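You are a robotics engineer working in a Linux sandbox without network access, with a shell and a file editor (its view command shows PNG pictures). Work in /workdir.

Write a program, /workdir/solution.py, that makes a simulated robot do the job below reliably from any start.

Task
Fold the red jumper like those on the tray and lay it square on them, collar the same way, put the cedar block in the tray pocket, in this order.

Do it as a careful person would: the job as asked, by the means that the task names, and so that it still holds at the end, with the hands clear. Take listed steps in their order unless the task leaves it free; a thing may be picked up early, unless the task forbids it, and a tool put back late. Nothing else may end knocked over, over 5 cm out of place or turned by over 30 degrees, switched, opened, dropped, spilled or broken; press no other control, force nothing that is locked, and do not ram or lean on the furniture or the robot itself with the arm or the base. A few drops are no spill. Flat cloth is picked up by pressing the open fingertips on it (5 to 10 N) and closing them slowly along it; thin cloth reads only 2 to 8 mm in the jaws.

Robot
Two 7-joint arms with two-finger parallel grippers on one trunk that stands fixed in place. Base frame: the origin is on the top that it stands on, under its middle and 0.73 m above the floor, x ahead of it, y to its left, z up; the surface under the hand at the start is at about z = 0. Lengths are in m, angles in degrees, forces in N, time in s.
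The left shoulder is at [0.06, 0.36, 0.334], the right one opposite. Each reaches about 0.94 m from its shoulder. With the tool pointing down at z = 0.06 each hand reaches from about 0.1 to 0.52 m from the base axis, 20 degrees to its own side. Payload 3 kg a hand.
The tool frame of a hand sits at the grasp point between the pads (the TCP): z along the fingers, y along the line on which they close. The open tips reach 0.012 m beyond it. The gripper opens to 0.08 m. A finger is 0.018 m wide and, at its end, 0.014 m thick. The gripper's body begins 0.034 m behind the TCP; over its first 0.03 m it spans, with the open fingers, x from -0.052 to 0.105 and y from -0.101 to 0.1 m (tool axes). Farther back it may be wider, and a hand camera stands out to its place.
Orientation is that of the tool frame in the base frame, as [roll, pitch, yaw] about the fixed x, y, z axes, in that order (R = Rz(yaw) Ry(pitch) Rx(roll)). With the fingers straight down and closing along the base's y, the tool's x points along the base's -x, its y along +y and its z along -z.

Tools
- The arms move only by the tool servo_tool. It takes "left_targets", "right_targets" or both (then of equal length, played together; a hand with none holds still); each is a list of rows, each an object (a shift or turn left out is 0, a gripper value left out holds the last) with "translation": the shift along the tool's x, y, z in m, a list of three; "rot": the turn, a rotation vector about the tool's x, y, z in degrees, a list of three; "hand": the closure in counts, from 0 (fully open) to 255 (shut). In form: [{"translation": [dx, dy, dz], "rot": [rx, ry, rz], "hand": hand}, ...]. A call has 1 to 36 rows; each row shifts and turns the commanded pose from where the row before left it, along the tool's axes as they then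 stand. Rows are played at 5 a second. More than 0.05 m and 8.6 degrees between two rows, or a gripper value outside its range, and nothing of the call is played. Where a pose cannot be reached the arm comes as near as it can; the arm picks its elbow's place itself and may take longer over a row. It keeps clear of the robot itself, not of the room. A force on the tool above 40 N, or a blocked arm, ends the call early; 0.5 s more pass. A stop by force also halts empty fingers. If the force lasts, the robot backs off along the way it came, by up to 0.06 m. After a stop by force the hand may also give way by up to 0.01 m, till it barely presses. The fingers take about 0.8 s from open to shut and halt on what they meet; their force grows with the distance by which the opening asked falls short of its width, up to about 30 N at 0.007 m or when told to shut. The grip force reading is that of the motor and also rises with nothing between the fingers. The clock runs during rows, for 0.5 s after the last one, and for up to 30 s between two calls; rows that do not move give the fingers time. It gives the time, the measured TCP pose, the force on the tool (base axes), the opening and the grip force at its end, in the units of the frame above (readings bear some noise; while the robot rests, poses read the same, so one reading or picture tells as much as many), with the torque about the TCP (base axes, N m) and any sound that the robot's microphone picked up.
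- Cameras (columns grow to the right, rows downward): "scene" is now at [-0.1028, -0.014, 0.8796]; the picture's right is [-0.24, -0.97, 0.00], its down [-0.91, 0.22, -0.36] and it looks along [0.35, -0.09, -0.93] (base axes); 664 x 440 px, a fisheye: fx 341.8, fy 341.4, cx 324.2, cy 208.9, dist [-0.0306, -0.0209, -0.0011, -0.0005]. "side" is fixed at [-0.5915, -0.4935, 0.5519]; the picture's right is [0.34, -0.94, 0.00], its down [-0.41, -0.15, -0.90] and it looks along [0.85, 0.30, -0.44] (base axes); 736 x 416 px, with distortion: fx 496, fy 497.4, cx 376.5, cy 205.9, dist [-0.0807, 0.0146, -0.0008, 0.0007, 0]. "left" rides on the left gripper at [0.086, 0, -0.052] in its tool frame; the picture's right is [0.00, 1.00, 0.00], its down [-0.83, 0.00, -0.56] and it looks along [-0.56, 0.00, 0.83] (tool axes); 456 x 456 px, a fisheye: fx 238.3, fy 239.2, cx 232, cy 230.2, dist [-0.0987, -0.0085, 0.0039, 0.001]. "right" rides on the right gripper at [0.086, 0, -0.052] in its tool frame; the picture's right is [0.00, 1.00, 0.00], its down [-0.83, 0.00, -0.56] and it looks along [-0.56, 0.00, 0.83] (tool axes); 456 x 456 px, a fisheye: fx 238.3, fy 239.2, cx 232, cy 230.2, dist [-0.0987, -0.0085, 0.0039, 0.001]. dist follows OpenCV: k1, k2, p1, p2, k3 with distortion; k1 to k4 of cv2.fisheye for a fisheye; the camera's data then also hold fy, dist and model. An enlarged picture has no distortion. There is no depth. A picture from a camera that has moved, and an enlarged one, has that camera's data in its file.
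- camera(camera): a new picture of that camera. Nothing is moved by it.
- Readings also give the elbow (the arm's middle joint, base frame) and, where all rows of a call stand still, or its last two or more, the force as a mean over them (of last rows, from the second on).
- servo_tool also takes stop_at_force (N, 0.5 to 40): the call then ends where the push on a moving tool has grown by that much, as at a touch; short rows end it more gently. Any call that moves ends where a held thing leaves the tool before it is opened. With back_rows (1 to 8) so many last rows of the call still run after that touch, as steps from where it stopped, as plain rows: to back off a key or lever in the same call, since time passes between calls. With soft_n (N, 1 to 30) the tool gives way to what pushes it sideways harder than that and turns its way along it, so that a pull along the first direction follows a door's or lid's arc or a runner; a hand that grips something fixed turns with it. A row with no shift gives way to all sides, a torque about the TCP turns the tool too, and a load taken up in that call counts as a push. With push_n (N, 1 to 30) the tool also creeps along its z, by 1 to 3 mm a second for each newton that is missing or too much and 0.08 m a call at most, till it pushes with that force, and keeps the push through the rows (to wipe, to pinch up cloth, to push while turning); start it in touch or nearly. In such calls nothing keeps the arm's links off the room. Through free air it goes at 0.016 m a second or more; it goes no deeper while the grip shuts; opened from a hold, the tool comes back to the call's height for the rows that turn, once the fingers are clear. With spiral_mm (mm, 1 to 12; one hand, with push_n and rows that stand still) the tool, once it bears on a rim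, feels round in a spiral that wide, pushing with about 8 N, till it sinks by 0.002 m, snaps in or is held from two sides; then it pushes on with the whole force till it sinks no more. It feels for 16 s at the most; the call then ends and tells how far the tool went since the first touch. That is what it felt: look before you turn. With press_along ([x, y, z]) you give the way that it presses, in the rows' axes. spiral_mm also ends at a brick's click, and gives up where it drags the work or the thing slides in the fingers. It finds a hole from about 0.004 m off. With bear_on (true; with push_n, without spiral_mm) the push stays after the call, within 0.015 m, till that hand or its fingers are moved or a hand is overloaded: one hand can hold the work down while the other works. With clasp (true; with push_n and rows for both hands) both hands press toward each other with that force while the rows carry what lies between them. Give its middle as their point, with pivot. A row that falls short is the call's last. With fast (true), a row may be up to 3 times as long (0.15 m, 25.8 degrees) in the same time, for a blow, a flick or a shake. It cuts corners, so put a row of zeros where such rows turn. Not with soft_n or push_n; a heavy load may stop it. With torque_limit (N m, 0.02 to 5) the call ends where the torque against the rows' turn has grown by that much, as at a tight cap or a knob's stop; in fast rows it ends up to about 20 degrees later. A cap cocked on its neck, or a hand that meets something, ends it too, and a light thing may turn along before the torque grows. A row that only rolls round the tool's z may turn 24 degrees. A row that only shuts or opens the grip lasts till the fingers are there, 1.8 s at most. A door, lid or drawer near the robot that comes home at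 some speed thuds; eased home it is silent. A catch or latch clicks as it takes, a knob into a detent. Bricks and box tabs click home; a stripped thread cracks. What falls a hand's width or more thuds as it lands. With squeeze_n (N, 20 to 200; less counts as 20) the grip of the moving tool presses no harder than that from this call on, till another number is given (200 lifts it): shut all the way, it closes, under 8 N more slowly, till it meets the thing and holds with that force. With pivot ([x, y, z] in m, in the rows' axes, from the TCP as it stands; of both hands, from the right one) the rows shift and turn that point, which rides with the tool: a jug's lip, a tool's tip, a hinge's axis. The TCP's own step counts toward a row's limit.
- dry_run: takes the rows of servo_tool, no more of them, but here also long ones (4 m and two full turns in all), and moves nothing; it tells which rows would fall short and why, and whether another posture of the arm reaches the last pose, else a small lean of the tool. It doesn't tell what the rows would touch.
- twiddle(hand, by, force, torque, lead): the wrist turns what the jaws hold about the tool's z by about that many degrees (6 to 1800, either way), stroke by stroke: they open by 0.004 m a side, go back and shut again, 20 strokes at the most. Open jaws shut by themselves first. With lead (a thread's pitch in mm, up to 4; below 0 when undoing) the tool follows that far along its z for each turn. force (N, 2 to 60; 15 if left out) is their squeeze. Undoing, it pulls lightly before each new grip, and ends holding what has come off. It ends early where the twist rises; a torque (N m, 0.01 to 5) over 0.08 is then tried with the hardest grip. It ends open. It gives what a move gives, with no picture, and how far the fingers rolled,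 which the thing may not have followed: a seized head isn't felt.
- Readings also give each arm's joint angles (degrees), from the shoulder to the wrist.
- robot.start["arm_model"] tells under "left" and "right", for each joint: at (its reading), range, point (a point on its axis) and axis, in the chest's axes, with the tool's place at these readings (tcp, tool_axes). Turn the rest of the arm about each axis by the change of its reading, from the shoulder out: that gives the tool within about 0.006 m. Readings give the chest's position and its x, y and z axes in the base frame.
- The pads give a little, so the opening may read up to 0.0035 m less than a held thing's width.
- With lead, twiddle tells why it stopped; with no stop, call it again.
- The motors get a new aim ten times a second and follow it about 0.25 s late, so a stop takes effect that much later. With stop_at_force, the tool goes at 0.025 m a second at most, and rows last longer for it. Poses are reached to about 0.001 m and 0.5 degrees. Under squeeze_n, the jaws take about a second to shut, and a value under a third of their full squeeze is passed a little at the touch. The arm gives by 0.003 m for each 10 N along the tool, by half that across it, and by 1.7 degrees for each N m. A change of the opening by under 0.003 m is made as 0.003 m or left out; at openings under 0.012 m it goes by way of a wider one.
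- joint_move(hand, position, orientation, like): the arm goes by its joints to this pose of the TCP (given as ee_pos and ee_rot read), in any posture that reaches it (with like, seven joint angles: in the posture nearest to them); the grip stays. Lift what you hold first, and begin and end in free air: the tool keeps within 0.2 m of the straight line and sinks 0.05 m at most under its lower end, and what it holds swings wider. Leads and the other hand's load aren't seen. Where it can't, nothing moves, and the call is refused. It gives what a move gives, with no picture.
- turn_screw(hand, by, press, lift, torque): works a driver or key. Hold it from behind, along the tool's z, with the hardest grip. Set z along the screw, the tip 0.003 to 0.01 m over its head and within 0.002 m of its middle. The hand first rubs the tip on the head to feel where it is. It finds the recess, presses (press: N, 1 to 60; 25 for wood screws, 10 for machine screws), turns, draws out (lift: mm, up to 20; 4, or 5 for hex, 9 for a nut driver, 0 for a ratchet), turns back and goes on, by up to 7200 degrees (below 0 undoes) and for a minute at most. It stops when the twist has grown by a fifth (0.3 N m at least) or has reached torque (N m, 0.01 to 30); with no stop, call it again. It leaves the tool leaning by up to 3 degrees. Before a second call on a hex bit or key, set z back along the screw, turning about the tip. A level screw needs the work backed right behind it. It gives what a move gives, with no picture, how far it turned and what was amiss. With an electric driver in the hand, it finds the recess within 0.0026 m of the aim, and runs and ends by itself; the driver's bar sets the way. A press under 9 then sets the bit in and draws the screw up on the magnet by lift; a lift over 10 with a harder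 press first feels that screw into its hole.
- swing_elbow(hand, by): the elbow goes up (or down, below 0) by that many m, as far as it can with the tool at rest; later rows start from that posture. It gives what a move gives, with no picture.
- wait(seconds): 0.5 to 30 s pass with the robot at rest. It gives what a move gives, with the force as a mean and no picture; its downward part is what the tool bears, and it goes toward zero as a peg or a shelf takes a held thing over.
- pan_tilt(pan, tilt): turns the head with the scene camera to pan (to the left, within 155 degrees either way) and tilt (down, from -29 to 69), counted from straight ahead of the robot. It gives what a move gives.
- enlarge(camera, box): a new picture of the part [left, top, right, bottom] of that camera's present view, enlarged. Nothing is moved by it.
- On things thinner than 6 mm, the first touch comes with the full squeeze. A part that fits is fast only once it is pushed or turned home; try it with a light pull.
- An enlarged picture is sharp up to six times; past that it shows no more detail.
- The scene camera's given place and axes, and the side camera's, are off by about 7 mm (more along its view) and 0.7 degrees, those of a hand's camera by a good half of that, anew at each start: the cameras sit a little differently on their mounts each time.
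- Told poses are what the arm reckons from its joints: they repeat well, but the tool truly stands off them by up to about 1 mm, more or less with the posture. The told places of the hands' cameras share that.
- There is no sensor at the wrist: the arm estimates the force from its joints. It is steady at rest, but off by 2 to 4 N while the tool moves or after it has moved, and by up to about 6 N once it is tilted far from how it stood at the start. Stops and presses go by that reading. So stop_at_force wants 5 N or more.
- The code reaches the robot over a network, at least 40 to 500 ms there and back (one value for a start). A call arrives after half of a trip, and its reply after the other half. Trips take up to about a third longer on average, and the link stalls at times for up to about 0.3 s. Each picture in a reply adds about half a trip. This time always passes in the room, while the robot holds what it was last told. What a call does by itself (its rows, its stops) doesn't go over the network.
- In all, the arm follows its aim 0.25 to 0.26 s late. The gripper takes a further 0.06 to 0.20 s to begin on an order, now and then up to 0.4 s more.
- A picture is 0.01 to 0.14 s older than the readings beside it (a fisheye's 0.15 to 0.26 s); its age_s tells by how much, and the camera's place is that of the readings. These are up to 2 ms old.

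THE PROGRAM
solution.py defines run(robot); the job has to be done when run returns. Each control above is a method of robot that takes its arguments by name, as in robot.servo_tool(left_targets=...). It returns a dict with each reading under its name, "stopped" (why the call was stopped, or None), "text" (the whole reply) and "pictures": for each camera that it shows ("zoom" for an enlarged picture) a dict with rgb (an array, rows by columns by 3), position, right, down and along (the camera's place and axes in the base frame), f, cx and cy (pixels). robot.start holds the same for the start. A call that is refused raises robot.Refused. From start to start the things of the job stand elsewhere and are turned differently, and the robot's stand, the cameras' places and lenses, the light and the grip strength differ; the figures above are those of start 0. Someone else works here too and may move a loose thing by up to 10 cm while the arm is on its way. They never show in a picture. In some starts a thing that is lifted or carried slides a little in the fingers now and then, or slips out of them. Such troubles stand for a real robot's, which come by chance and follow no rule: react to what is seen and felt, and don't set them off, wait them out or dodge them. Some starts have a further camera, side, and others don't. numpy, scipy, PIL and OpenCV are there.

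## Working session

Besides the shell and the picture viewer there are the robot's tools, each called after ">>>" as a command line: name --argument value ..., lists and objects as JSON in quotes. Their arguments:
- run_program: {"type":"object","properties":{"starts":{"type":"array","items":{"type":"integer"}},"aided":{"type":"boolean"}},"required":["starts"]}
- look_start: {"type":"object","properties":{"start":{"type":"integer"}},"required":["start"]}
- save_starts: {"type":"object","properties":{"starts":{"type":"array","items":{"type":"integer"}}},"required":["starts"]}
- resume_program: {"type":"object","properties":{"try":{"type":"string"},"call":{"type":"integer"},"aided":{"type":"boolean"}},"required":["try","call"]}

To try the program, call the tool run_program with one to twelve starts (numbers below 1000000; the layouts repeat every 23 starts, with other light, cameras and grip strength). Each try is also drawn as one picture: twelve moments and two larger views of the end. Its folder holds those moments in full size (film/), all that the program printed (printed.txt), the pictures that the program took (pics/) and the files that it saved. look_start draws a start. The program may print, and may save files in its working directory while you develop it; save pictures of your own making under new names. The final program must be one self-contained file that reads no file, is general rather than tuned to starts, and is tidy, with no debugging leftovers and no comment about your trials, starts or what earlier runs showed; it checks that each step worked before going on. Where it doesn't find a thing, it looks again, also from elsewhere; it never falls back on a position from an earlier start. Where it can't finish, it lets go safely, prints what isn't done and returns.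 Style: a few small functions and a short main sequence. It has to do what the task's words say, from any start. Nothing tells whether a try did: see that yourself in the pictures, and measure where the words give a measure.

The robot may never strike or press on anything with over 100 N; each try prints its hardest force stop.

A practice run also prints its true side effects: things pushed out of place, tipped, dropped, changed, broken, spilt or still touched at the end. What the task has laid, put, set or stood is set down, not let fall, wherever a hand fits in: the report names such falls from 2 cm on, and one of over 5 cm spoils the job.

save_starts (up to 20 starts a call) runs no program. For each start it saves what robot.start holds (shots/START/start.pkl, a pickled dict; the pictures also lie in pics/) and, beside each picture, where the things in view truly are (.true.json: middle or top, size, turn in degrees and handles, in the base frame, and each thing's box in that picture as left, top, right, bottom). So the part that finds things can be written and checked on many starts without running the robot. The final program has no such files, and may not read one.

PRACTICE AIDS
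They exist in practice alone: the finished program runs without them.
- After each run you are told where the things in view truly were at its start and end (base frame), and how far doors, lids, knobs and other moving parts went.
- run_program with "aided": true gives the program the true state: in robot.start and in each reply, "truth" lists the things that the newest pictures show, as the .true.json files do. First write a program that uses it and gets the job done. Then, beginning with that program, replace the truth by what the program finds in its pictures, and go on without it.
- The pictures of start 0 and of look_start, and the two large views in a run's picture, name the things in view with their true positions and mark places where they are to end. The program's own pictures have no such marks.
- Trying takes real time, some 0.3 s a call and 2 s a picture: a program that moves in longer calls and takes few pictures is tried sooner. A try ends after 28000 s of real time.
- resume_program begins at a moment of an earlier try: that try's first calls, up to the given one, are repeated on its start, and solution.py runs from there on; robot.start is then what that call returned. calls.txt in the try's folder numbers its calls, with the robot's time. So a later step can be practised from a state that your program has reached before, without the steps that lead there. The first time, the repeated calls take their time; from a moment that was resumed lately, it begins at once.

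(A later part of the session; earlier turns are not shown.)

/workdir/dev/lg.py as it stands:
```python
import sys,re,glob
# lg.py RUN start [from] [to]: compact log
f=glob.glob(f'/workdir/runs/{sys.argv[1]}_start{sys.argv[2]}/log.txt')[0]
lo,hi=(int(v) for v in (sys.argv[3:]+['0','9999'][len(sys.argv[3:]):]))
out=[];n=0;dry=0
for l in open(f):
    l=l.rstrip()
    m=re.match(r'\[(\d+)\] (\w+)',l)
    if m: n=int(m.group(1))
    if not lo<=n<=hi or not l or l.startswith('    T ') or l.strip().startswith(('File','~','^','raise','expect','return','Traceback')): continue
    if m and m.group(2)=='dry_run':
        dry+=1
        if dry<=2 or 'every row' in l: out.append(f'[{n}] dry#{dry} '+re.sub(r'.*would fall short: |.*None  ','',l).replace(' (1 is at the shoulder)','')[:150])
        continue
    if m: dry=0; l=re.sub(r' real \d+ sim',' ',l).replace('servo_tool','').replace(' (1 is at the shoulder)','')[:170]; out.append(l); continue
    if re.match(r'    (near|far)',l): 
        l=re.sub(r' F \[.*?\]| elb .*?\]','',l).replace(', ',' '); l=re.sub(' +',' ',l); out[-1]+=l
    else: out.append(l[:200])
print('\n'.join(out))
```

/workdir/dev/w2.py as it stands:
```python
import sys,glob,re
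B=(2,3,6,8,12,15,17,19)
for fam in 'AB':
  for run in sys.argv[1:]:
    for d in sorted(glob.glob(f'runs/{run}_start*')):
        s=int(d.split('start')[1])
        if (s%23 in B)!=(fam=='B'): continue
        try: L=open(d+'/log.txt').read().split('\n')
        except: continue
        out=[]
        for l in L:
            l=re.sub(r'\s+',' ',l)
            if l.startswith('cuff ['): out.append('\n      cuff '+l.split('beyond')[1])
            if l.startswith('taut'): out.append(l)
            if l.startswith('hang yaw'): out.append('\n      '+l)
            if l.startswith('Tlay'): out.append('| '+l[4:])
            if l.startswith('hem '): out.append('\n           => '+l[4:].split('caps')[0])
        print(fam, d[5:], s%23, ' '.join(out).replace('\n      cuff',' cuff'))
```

```bash
cd /workdir; python3 dev/lg.py 036 238 | tail -80; python3 dev/w2.py 036
```

```text
shoulders [0.021 0.021]
[62]   127.5 near [0.206 0.571 0.026] [-120. -11. -16.] w 0.0348 q [-36 12 -16 166 12 24 -184]
[63]   128.9 near [0.205 0.571 0.115] [-120. -13. -19.] w 0.0348 q [-35 -10 -22 166 -5 47 -172]
[64] joint_move  130.4 far [0.37 0.087 0.109] [89. 0. 12.] w 0.0351 q [74 20 -16 133 35 20 -62]
[65] joint_move  133.7 near [0.374 0.312 0.109] [-91. -7. 5.] w 0.0348 q [29 -7 -21 166 -13 28 -71]
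[66]   135.1 near [0.374 0.313 0.019] [-91. -1. 4.] w 0.0438 q [25 17 -14 166 -4 -1 -75] far [0.369 0.087 0.019] [89. 0. 12.] w 0.0441 q [63 33 -4 128 46 11 -73]
[67]   136.9 near [0.374 0.314 0.015] [-91. -1. 4.] w 0.0435 q [24 18 -13 166 -4 -1 -76] far [0.37 0.088 0.015] [89. 0. 12.] w 0.0441 q [63 34 -4 128 46 12 -74]
[68]   138.6 stopped in row 2 (left hand): the force on the tool passed its limit at 40 N (the readings are from after the near [0.373 0.314 0.014] [-91. -1. 4.] w 0.0267 q [24 18 -14 166 -4 0 -75] far [0.369 0.088 0.016] [89. 0. 12.] w 0.0261 q [63 34 -4 128 46 11 -73]
[69]   140.4 near [0.372 0.314 0.015] [-91. -1. 4.] w 0.003 q [24 17 -13 166 -4 0 -75] far [0.369 0.088 0.016] [89. 0. 12.] w 0.0036 q [63 34 -4 128 46 11 -73]
[70]   144.1 near [0.196 0.32 0.142] [-91. -55. -10.] w 0.003 q [6 -8 -3 167 10 77 -96] far [0.193 0.089 0.144] [ 89. -55. 10.] w 0.0033 q [58 19 -1 128 53 72 -69]
[72]   146.8 near [0.29 0.316 0.026] [-91. -25. -12.] w 0.003 q [6 11 1 165 30 32 -114] far [0.287 0.087 0.026] [ 89. -25. 7.] w 0.0033 q [64 31 -6 127 47 40 -71]
[73]   148.3 near [0.29 0.316 0.026] [-91. -25. -12.] w 0.03 q [6 11 1 165 30 32 -114] far [0.286 0.086 0.026] [ 89. -25. 7.] w 0.0303 q [64 30 -6 127 47 40 -71]
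[74]   149.7 near [0.29 0.316 0.116] [-91. -30. -12.] w 0.03 q [5 -9 -2 166 16 53 -101] far [0.286 0.086 0.116] [ 89. -25. 7.] w 0.0303 q [65 18 -8 130 39 47 -62]
[75] joint_move  153.2 far [ 0.28 -0.66 0.3 ] [0. 0. 0.] w 0.0303 q [-24 -33 -29 152 -18 59 -40]
[76] joint_move  157.2 near [0.297 0.202 0.342] [ 0. -25. 3.] w 0.03 q [47 -34 -17 146 2 89 34]
hem [0.147 0.19 ] turn -5.811 lengths [0.174 0.174] hem 0.277 neck [0.025 0.178] caps [ 0.18   0.115 -0.139  0.142]
[78] joint_move  160.0 near [0.45 0.43 0.45] [0. 0. 0.] w 0.03 q [-10 -30 0 131 0 79 -10]
[79] joint_move  162.4 far [ 0.225 -0.153 0.26 ] [ 0. -24. -5.] w 0.0303 q [13 -37 29 158 26 81 24] ELBOWBACK
cuff far [ 0.298 -0.133] [-0.306  0.182] 141.167 0.057
[81] joint_move  164.7 far [ 0.3 -0.135 0.166] [51. -2. -3.] w 0.0303 q [6 -23 43 165 25 38 -26]
[82]   166.0 far [ 0.3 -0.135 0.076] [51. -2. -3.] w 0.0441 q [-11 3 51 166 -13 16 1]
[83]   167.8 far [ 0.301 -0.134 0.073] [51. -2. -3.] w 0.0441 q [-11 5 50 165 -15 16 2]
[84]   174.6 far [ 0.3 -0.134 0.073] [51. -2. -3.] w 0.0027 q [-10 5 49 165 -16 16 3]
[85]   178.8 far [0.202 0.257 0.19 ] [135. -35. 0.] w 0.0021 q [24 46 55 98 -4 63 -61]
[86] swing_elbow  180.3  ['right hand out of reach, approached as far as the arm can: row 1'] far [0.202 0.257 0.19 ] [135. -35. 0.] w 0.0021 q [45 34 28 98 20 65 -75]
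[88]   183.6 far [0.285 0.231 0.034] [171. -7. 0.] w 0.0021 q [53 43 16 104 -7 37 -100]
[89]   184.6 far [0.285 0.231 0.034] [171. -7. 0.] w 0.03 q [53 43 16 104 -7 37 -100]
[90]   185.8 far [0.284 0.231 0.124] [171. -7. 0.] w 0.03 q [50 33 20 107 -5 45 -101]
[91] joint_move  189.2 far [ 0.279 -0.66 0.3 ] [0. 0. 0.] w 0.03 q [-26 -32 -26 152 -16 59 -41]
[92] joint_move  190.9 near [0.294 0.523 0.23 ] [ 0. -20. 0.] w 0.03 q [2 -33 -32 160 -26 70 -10]
cuff near [0.194 0.558] [0.371 0.009] -105.796 0.0
[94] joint_move  192.8 near [0.194 0.561 0.109] [-16. -37. 1.] w 0.03 q [-14 -7 -30 166 -35 55 -28]
[95]   194.2 near [0.195 0.56 0.02 ] [-16. -32. 9.] w 0.0438 q [-12 16 -31 166 -48 28 -12]
[96]   196.0 near [0.192 0.561 0.016] [-16. -32. 9.] w 0.0438 q [-12 17 -31 165 -48 27 -12]
[97]   199.3 near [0.193 0.561 0.017] [-16. -32. 9.] w 0.0048 q [-12 16 -32 166 -48 26 -12]
[98]   203.8 near [0.205 0.128 0.183] [-100. -50. 0.] w 0.0042 q [33 -7 6 154 30 78 -80]
[100]   206.8 near [0.273 0.122 0.034] [-136. -7. 0.] w 0.0039 q [40 12 10 164 24 9 -109]
[101]   208.1 near [0.273 0.122 0.035] [-136. -7. 0.] w 0.03 q [40 12 10 164 24 10 -109]
[102]   209.3 near [0.272 0.122 0.124] [-136. -9. 1.] w 0.03 q [42 -10 6 166 12 31 -99]
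[103] joint_move  212.2 near [0.45 0.431 0.45 ] [0. 0. 0.] w 0.03 q [-10 -30 0 131 0 79 -10]
[104] joint_move  215.0 far [ 0.227 -0.126 0.342] [180. 1. -26.] w 0.03 q [40 -35 21 147 -4 87 -125]
[106] joint_move  220.0 far [ 0.354 -0.126 0.342] [ 0. -20. 0.] w 0.03 q [50 -21 -16 137 6 80 34]
table 0.415 rim -0.016 pile [ 0.29  -0.129] [-0.999  0.042] [0.178 0.181]
table 0.419 rim -0.01 pile [ 0.295 -0.127] [-1.     0.008] [0.181 0.182]
[108] joint_move  223.6 far [ 0.28 -0.66 0.3 ] [0. 0. 0.] w 0.03 q [-26 -32 -26 152 -16 58 -41]
[109] joint_move  226.9 near [0.237 0.244 0.342] [ 90. -42. 7.] w 0.03 q [-16 -40 35 147 18 112 93] ELBOWBACK
outline [-0.12   0.114] [0.013 0.166] [0.016 0.183] ends [-0.115  0.099] [-0.084  0.119]
[111] joint_move  231.1 near [0.237 0.118 0.342] [-90. -1. 22.] w 0.03 q [39 -35 19 147 -1 84 -37]
outline [-0.114  0.128] [-0.001  0.159] [-0.002  0.169] ends [-0.107  0.113] [-0.115  0.131]
package [0.006 0.169] [-0.117  0.121] 0.238 length 0.174
TROUBLE  File "solution.py", line 797, in measure_bundle
<run_path>.Trouble: the folded jumper hasn't the pile's size
[113]   232.6 far [ 0.28 -0.66 0.3 ] [0. 0. 0.] w 0.06 q [-26 -32 -26 152 -16 58 -40]
[114]   233.8 near [0.237 0.118 0.342] [-90. -1. 22.] w 0.06 q [39 -35 19 147 -1 84 -37]
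[115] pan_tilt  235.4
[116] joint_move  237.6 near [0.45 0.43 0.45] [0. 0. 0.] w 0.06 q [-10 -30 0 131 0 79 -10]
[117] joint_move  239.7 far [ 0.362 -0.287 0.342] [ 90. -9. -22.] w 0.06 q [19 -33 4 148 -15 82 -64]
block 0 [[  0.005   0.356  -0.346 138.013]]
[119] joint_move  242.3 far [ 0.28 -0.66 0.299] [0. 0. 0.] w 0.06 q [-26 -32 -27 152 -16 58 -40]
[120] joint_move  245.5 near [ 0.355 -0.347 0.199] [-64. 0. 0.] w 0.06 q [68 49 -2 64 2 67 2]
[121] dry#1 ['every row is in reach']
chosen near [   0.356   -0.346    0.018 -131.987    0.       0.   ]
[122]   248.5 near [ 0.357 -0.346 0.079] [-132. 0. 0.] w 0.0798 q [61 59 10 65 -10 57 -60]
block 0 [[  0.01    0.355  -0.346 137.862]]
block true [ 0.358 -0.347  0.011] -42.0
[124]   249.8 near [ 0.355 -0.346 0.043] [-132. 0. 0.] w 0.0798 q [61 63 10 64 -11 55 -60]
[125]   251.8 near [ 0.354 -0.346 0.018] [-132. 0. 0.] w 0.0798 q [62 66 10 62 -11 53 -60]
[126]   253.3 near [ 0.354 -0.346 0.018] [-132. 0. 0.] w 0.0693 q [62 66 10 62 -11 53 -60]
[127]   256.7 near [ 0.356 -0.346 0.2 ] [-64. 0. 0.] w 0.0693 q [68 48 -1 65 1 66 2]
[128] joint_move  257.6 near [ 0.356 -0.346 0.2 ] [-64. 0. 0.] w 0.0693 q [68 49 -1 64 1 67 3]
[129] dry#1 ['every row is in reach']
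chosen near [ 0.116 -0.124  0.024 -0.448  0.     0.   ]
[130]   261.7 near [ 0.116 -0.125 0.059] [-0. 0. 0.] w 0.0693 q [70 22 12 139 -12 20 92]
[131]   264.3 stopped in row 9 (left hand): the force on the tool changed by as much as was asked; the commanded pose now li near [ 0.116 -0.124 0.024] [-0. 0. 0.] w 0.0693 q [72 27 9 137 -14 16 93]
[132]   265.4 near [ 0.116 -0.124 0.024] [-0. -0. -0.] w 0.0801 q [72 27 9 137 -14 16 93]
[133]   267.2 near [ 0.116 -0.124 0.164] [-0. -0. -0.] w 0.0801 q [66 6 17 140 -4 34 86]
[134] joint_move  270.3 near [0.45 0.431 0.45 ] [0. 0. 0.] w 0.0801 q [-10 -30 0 131 0 79 -10]
[135] joint_move  273.3 far [ 0.195 -0.061 0.342] [ 90. -0. -20.] w 0.06 q [53 -29 15 143 -1 83 -25]
block 0 []
block 0.006 [[ 0.006  0.11  -0.122 87.955]]
A 036_start230 0 
      hang yaw -60.0 neck off 0.92 length 0.753 held 1  cuff  -0.079 91.934 taut 0.379 |  [0.511 0.388] turn 0.955 lengths [0.21 0.206] hem 0.256 neck [0.003 0.143] 0.002 cuff 1 
           => [0.537 0.395] turn 0.956 lengths [0.18 0.18] hem 0.254 neck [-0.003 0.175]  
      hang yaw -60.0 neck off -31.568 length 0.432 held 1  cuff  0.43 95.206 
      hang yaw -60.0 neck off -163.537 length 0.668 held 0  cuff  0.088 73.404 
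      hang yaw -60.0 neck off -106.23 length 0.76 held 1  cuff  -0.064 92.972 taut 0.378 |  [0.501 0.392] turn 0.906 lengths [0.21 0.206] hem 0.254 neck [-0.005 0.143] 0.002 cuff 1
A 036_start239 9 
      hang yaw -75.0 neck off -8.864 length 0.748 held 1  cuff  -0.067 92.334 taut 0.379 |  [0.488 0.388] turn 0.0 lengths [0.212 0.21 ] hem 0.26 neck [0.001 0.145] 0.002 cuff 1 
           => [0.519 0.392] turn -0.974 lengths [0.179 0.173] hem 0.255 neck [-0.006 0.184] 
A 036_start240 10 
      hang yaw -60.0 neck off -23.495 length 0.758 held 1  cuff  -0.086 92.67 taut 0.379 |  [0.484 0.38 ] turn 0.0 lengths [0.208 0.206] hem 0.256 neck [0.001 0.148] 0.002 cuff 1 
           => [0.502 0.38 ] turn 0.0 lengths [0.176 0.176] hem 0.252 neck [0.003 0.174] 
A 036_start241 11 
      hang yaw -70.0 neck off 142.357 length 0.751 held 1  cuff  -0.041 89.021 taut 0.379 |  [0.478 0.385] turn 0.0 lengths [0.204 0.2 ] hem 0.25 neck [0. 0.143] 0.002 cuff 1 
           => [0.505 0.387] turn -0.959 lengths [0.18 0.172] hem 0.26 neck [-0.005 0.178] 
A 036_start246 16 
      hang yaw -60.0 neck off 56.099 length 0.76 held 1  cuff  -0.093 93.583 taut 0.379 |  [0.484 0.389] turn 2.002 lengths [0.21 0.208] hem 0.258 neck [0.004 0.148] 0.002 cuff 1 
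           => [0.516 0.395] turn 4.632 lengths [0.181 0.184] hem 0.263 neck [0.007 0.186] 
A 036_start248 18 
      hang yaw -60.0 neck off 79.989 length 0.757 held 1  cuff  -0.047 90.969 taut 0.379 |  [0.5 0.382] turn 0.0 lengths [0.208 0.204] hem 0.256 neck [0.007 0.151] 0.002 cuff 1 
           => [0.526 0.384] turn 0.0 lengths [0.179 0.183] hem 0.26 neck [0.006 0.184] 
A 036_start250 20 
      hang yaw -70.0 neck off 111.279 length 0.761 held 1  cuff  -0.048 90.372 taut 0.379 |  [0.474 0.377] turn 0.0 lengths [0.204 0.202] hem 0.25 neck [0.005 0.147] 0.002 cuff 1 
           => [0.509 0.388] turn -0.974 lengths [0.186 0.177] hem 0.258 neck [-0.009 0.19 ] 
A 036_start251 21 
      hang yaw -60.0 neck off 30.148 length 0.759 held 1  cuff  -0.076 91.683 taut 0.379 |  [0.503 0.387] turn 0.952 lengths [0.21 0.206] hem 0.256 neck [0.006 0.146] 0.002 cuff 1 
           => [0.535 0.393] turn 0.879 lengths [0.174 0.178] hem 0.256 neck [0. 0.182]  
      hang yaw -60.0 neck off -45.279 length 0.434 held 1  cuff  0.406 102.552 
      hang yaw -60.0 neck off -89.697 length 0.694 held 0  cuff  0.149 96.51 
      hang yaw -60.0 neck off 0.904 length 0.617 held 1  cuff  0.169 68.673 
      hang yaw -60.0 neck off -49.375 length 0.718 held 0  cuff  0.046 99.49 
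      hang yaw -60.0 neck off 61.684 length 0.612 held 1  cuff  0.164 78.405 
      hang yaw -95.0 neck off -92.214 length 0.774 held 0  cuff  -0.061 95.39 taut 0.379 |  [0.537 0.367] turn 4.128 lengths [0.206 0.205] hem 0.252 neck [-0.002 0.151] 0.006 cuff 0 
      hang yaw -60.0 neck off -116.632 length 0.776 held 0  cuff  -0.06 94.696 
      hang yaw -60.0 neck off 12.823 length 0.722 held 1  cuff  -0.032 92.783 taut 0.378 |  [0.539 0.401] turn 0.952 lengths [0.214 0.21 ] hem 0.252 neck [0.012 0.145] 0.002 cuff 1
B 036_start236 6 
      hang yaw -120.0 neck off 3.975 length 0.76 held 1  cuff  -0.044 91.444 taut 0.379 |  [0.258 0.26 ] turn -1.843 lengths [0.21 0.208] hem 0.257 neck [0.008 0.146] 0.002 cuff 1 
           => [0.224 0.263] turn -0.005 lengths [0.188 0.186] hem 0.25 neck [-0. 0.185]  
      hang yaw -120.0 neck off -23.406 length 0.482 held 1  cuff  0.369 75.256 
      hang yaw -120.0 neck off 60.472 length 0.709 held 0  cuff  0.082 101.665 
      hang yaw -120.0 neck off -31.006 length 0.634 held 1  cuff  0.144 88.791 
      hang yaw -120.0 neck off -142.652 length 0.726 held 0  cuff  -0.008 70.643 
      hang yaw -120.0 neck off -143.405 length 0.771 held 1  cuff  -0.085 91.21 taut 0.379 |  [0.256 0.27 ] turn -2.86 lengths [0.211 0.21 ] hem 0.254 neck [0.002 0.143] 0.002 cuff 1
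B 036_start238 8 
      hang yaw -120.0 neck off -22.754 length 0.753 held 1  cuff  -0.047 86.312 taut 0.379 |  [0.173 0.203] turn -0.97 lengths [0.212 0.21 ] hem 0.26 neck [-0.004 0.15 ] 0.002 cuff 1 
           => [0.147 0.19 ] turn -5.811 lengths [0.174 0.174] hem 0.277 neck [0.025 0.178] 
B 036_start249 19 
      hang yaw -120.0 neck off -13.6 length 0.758 held 1  cuff  -0.057 84.957 taut 0.379 |  [0.253 0.272] turn -0.955 lengths [0.206 0.206] hem 0.254 neck [-0.005 0.146] 0.002 cuff 1 
           => [0.214 0.266] turn 1.823 lengths [0.186 0.18 ] hem 0.25 neck [-0.007 0.191] 
B 036_start261 8 
      hang yaw -120.0 neck off -47.488 length 0.763 held 1  cuff  -0.055 88.627 taut 0.377 |  [0.173 0.195] turn -1.117 lengths [0.164 0.179] hem 0.187 neck [0.004 0.162] 0.002 cuff 1 
      hang yaw -85.0 neck off -72.997 length 0.766 held 1  cuff  -0.071 90.753 taut 0.379 |  [0.196 0.196] turn -1.972 lengths [0.206 0.206] hem 0.256 neck [0. 0.147] 0.002 cuff 1 
           => [0.163 0.196] turn -1.1 lengths [0.184 0.181] hem 0.247 neck [-0.002 0.186] 
```

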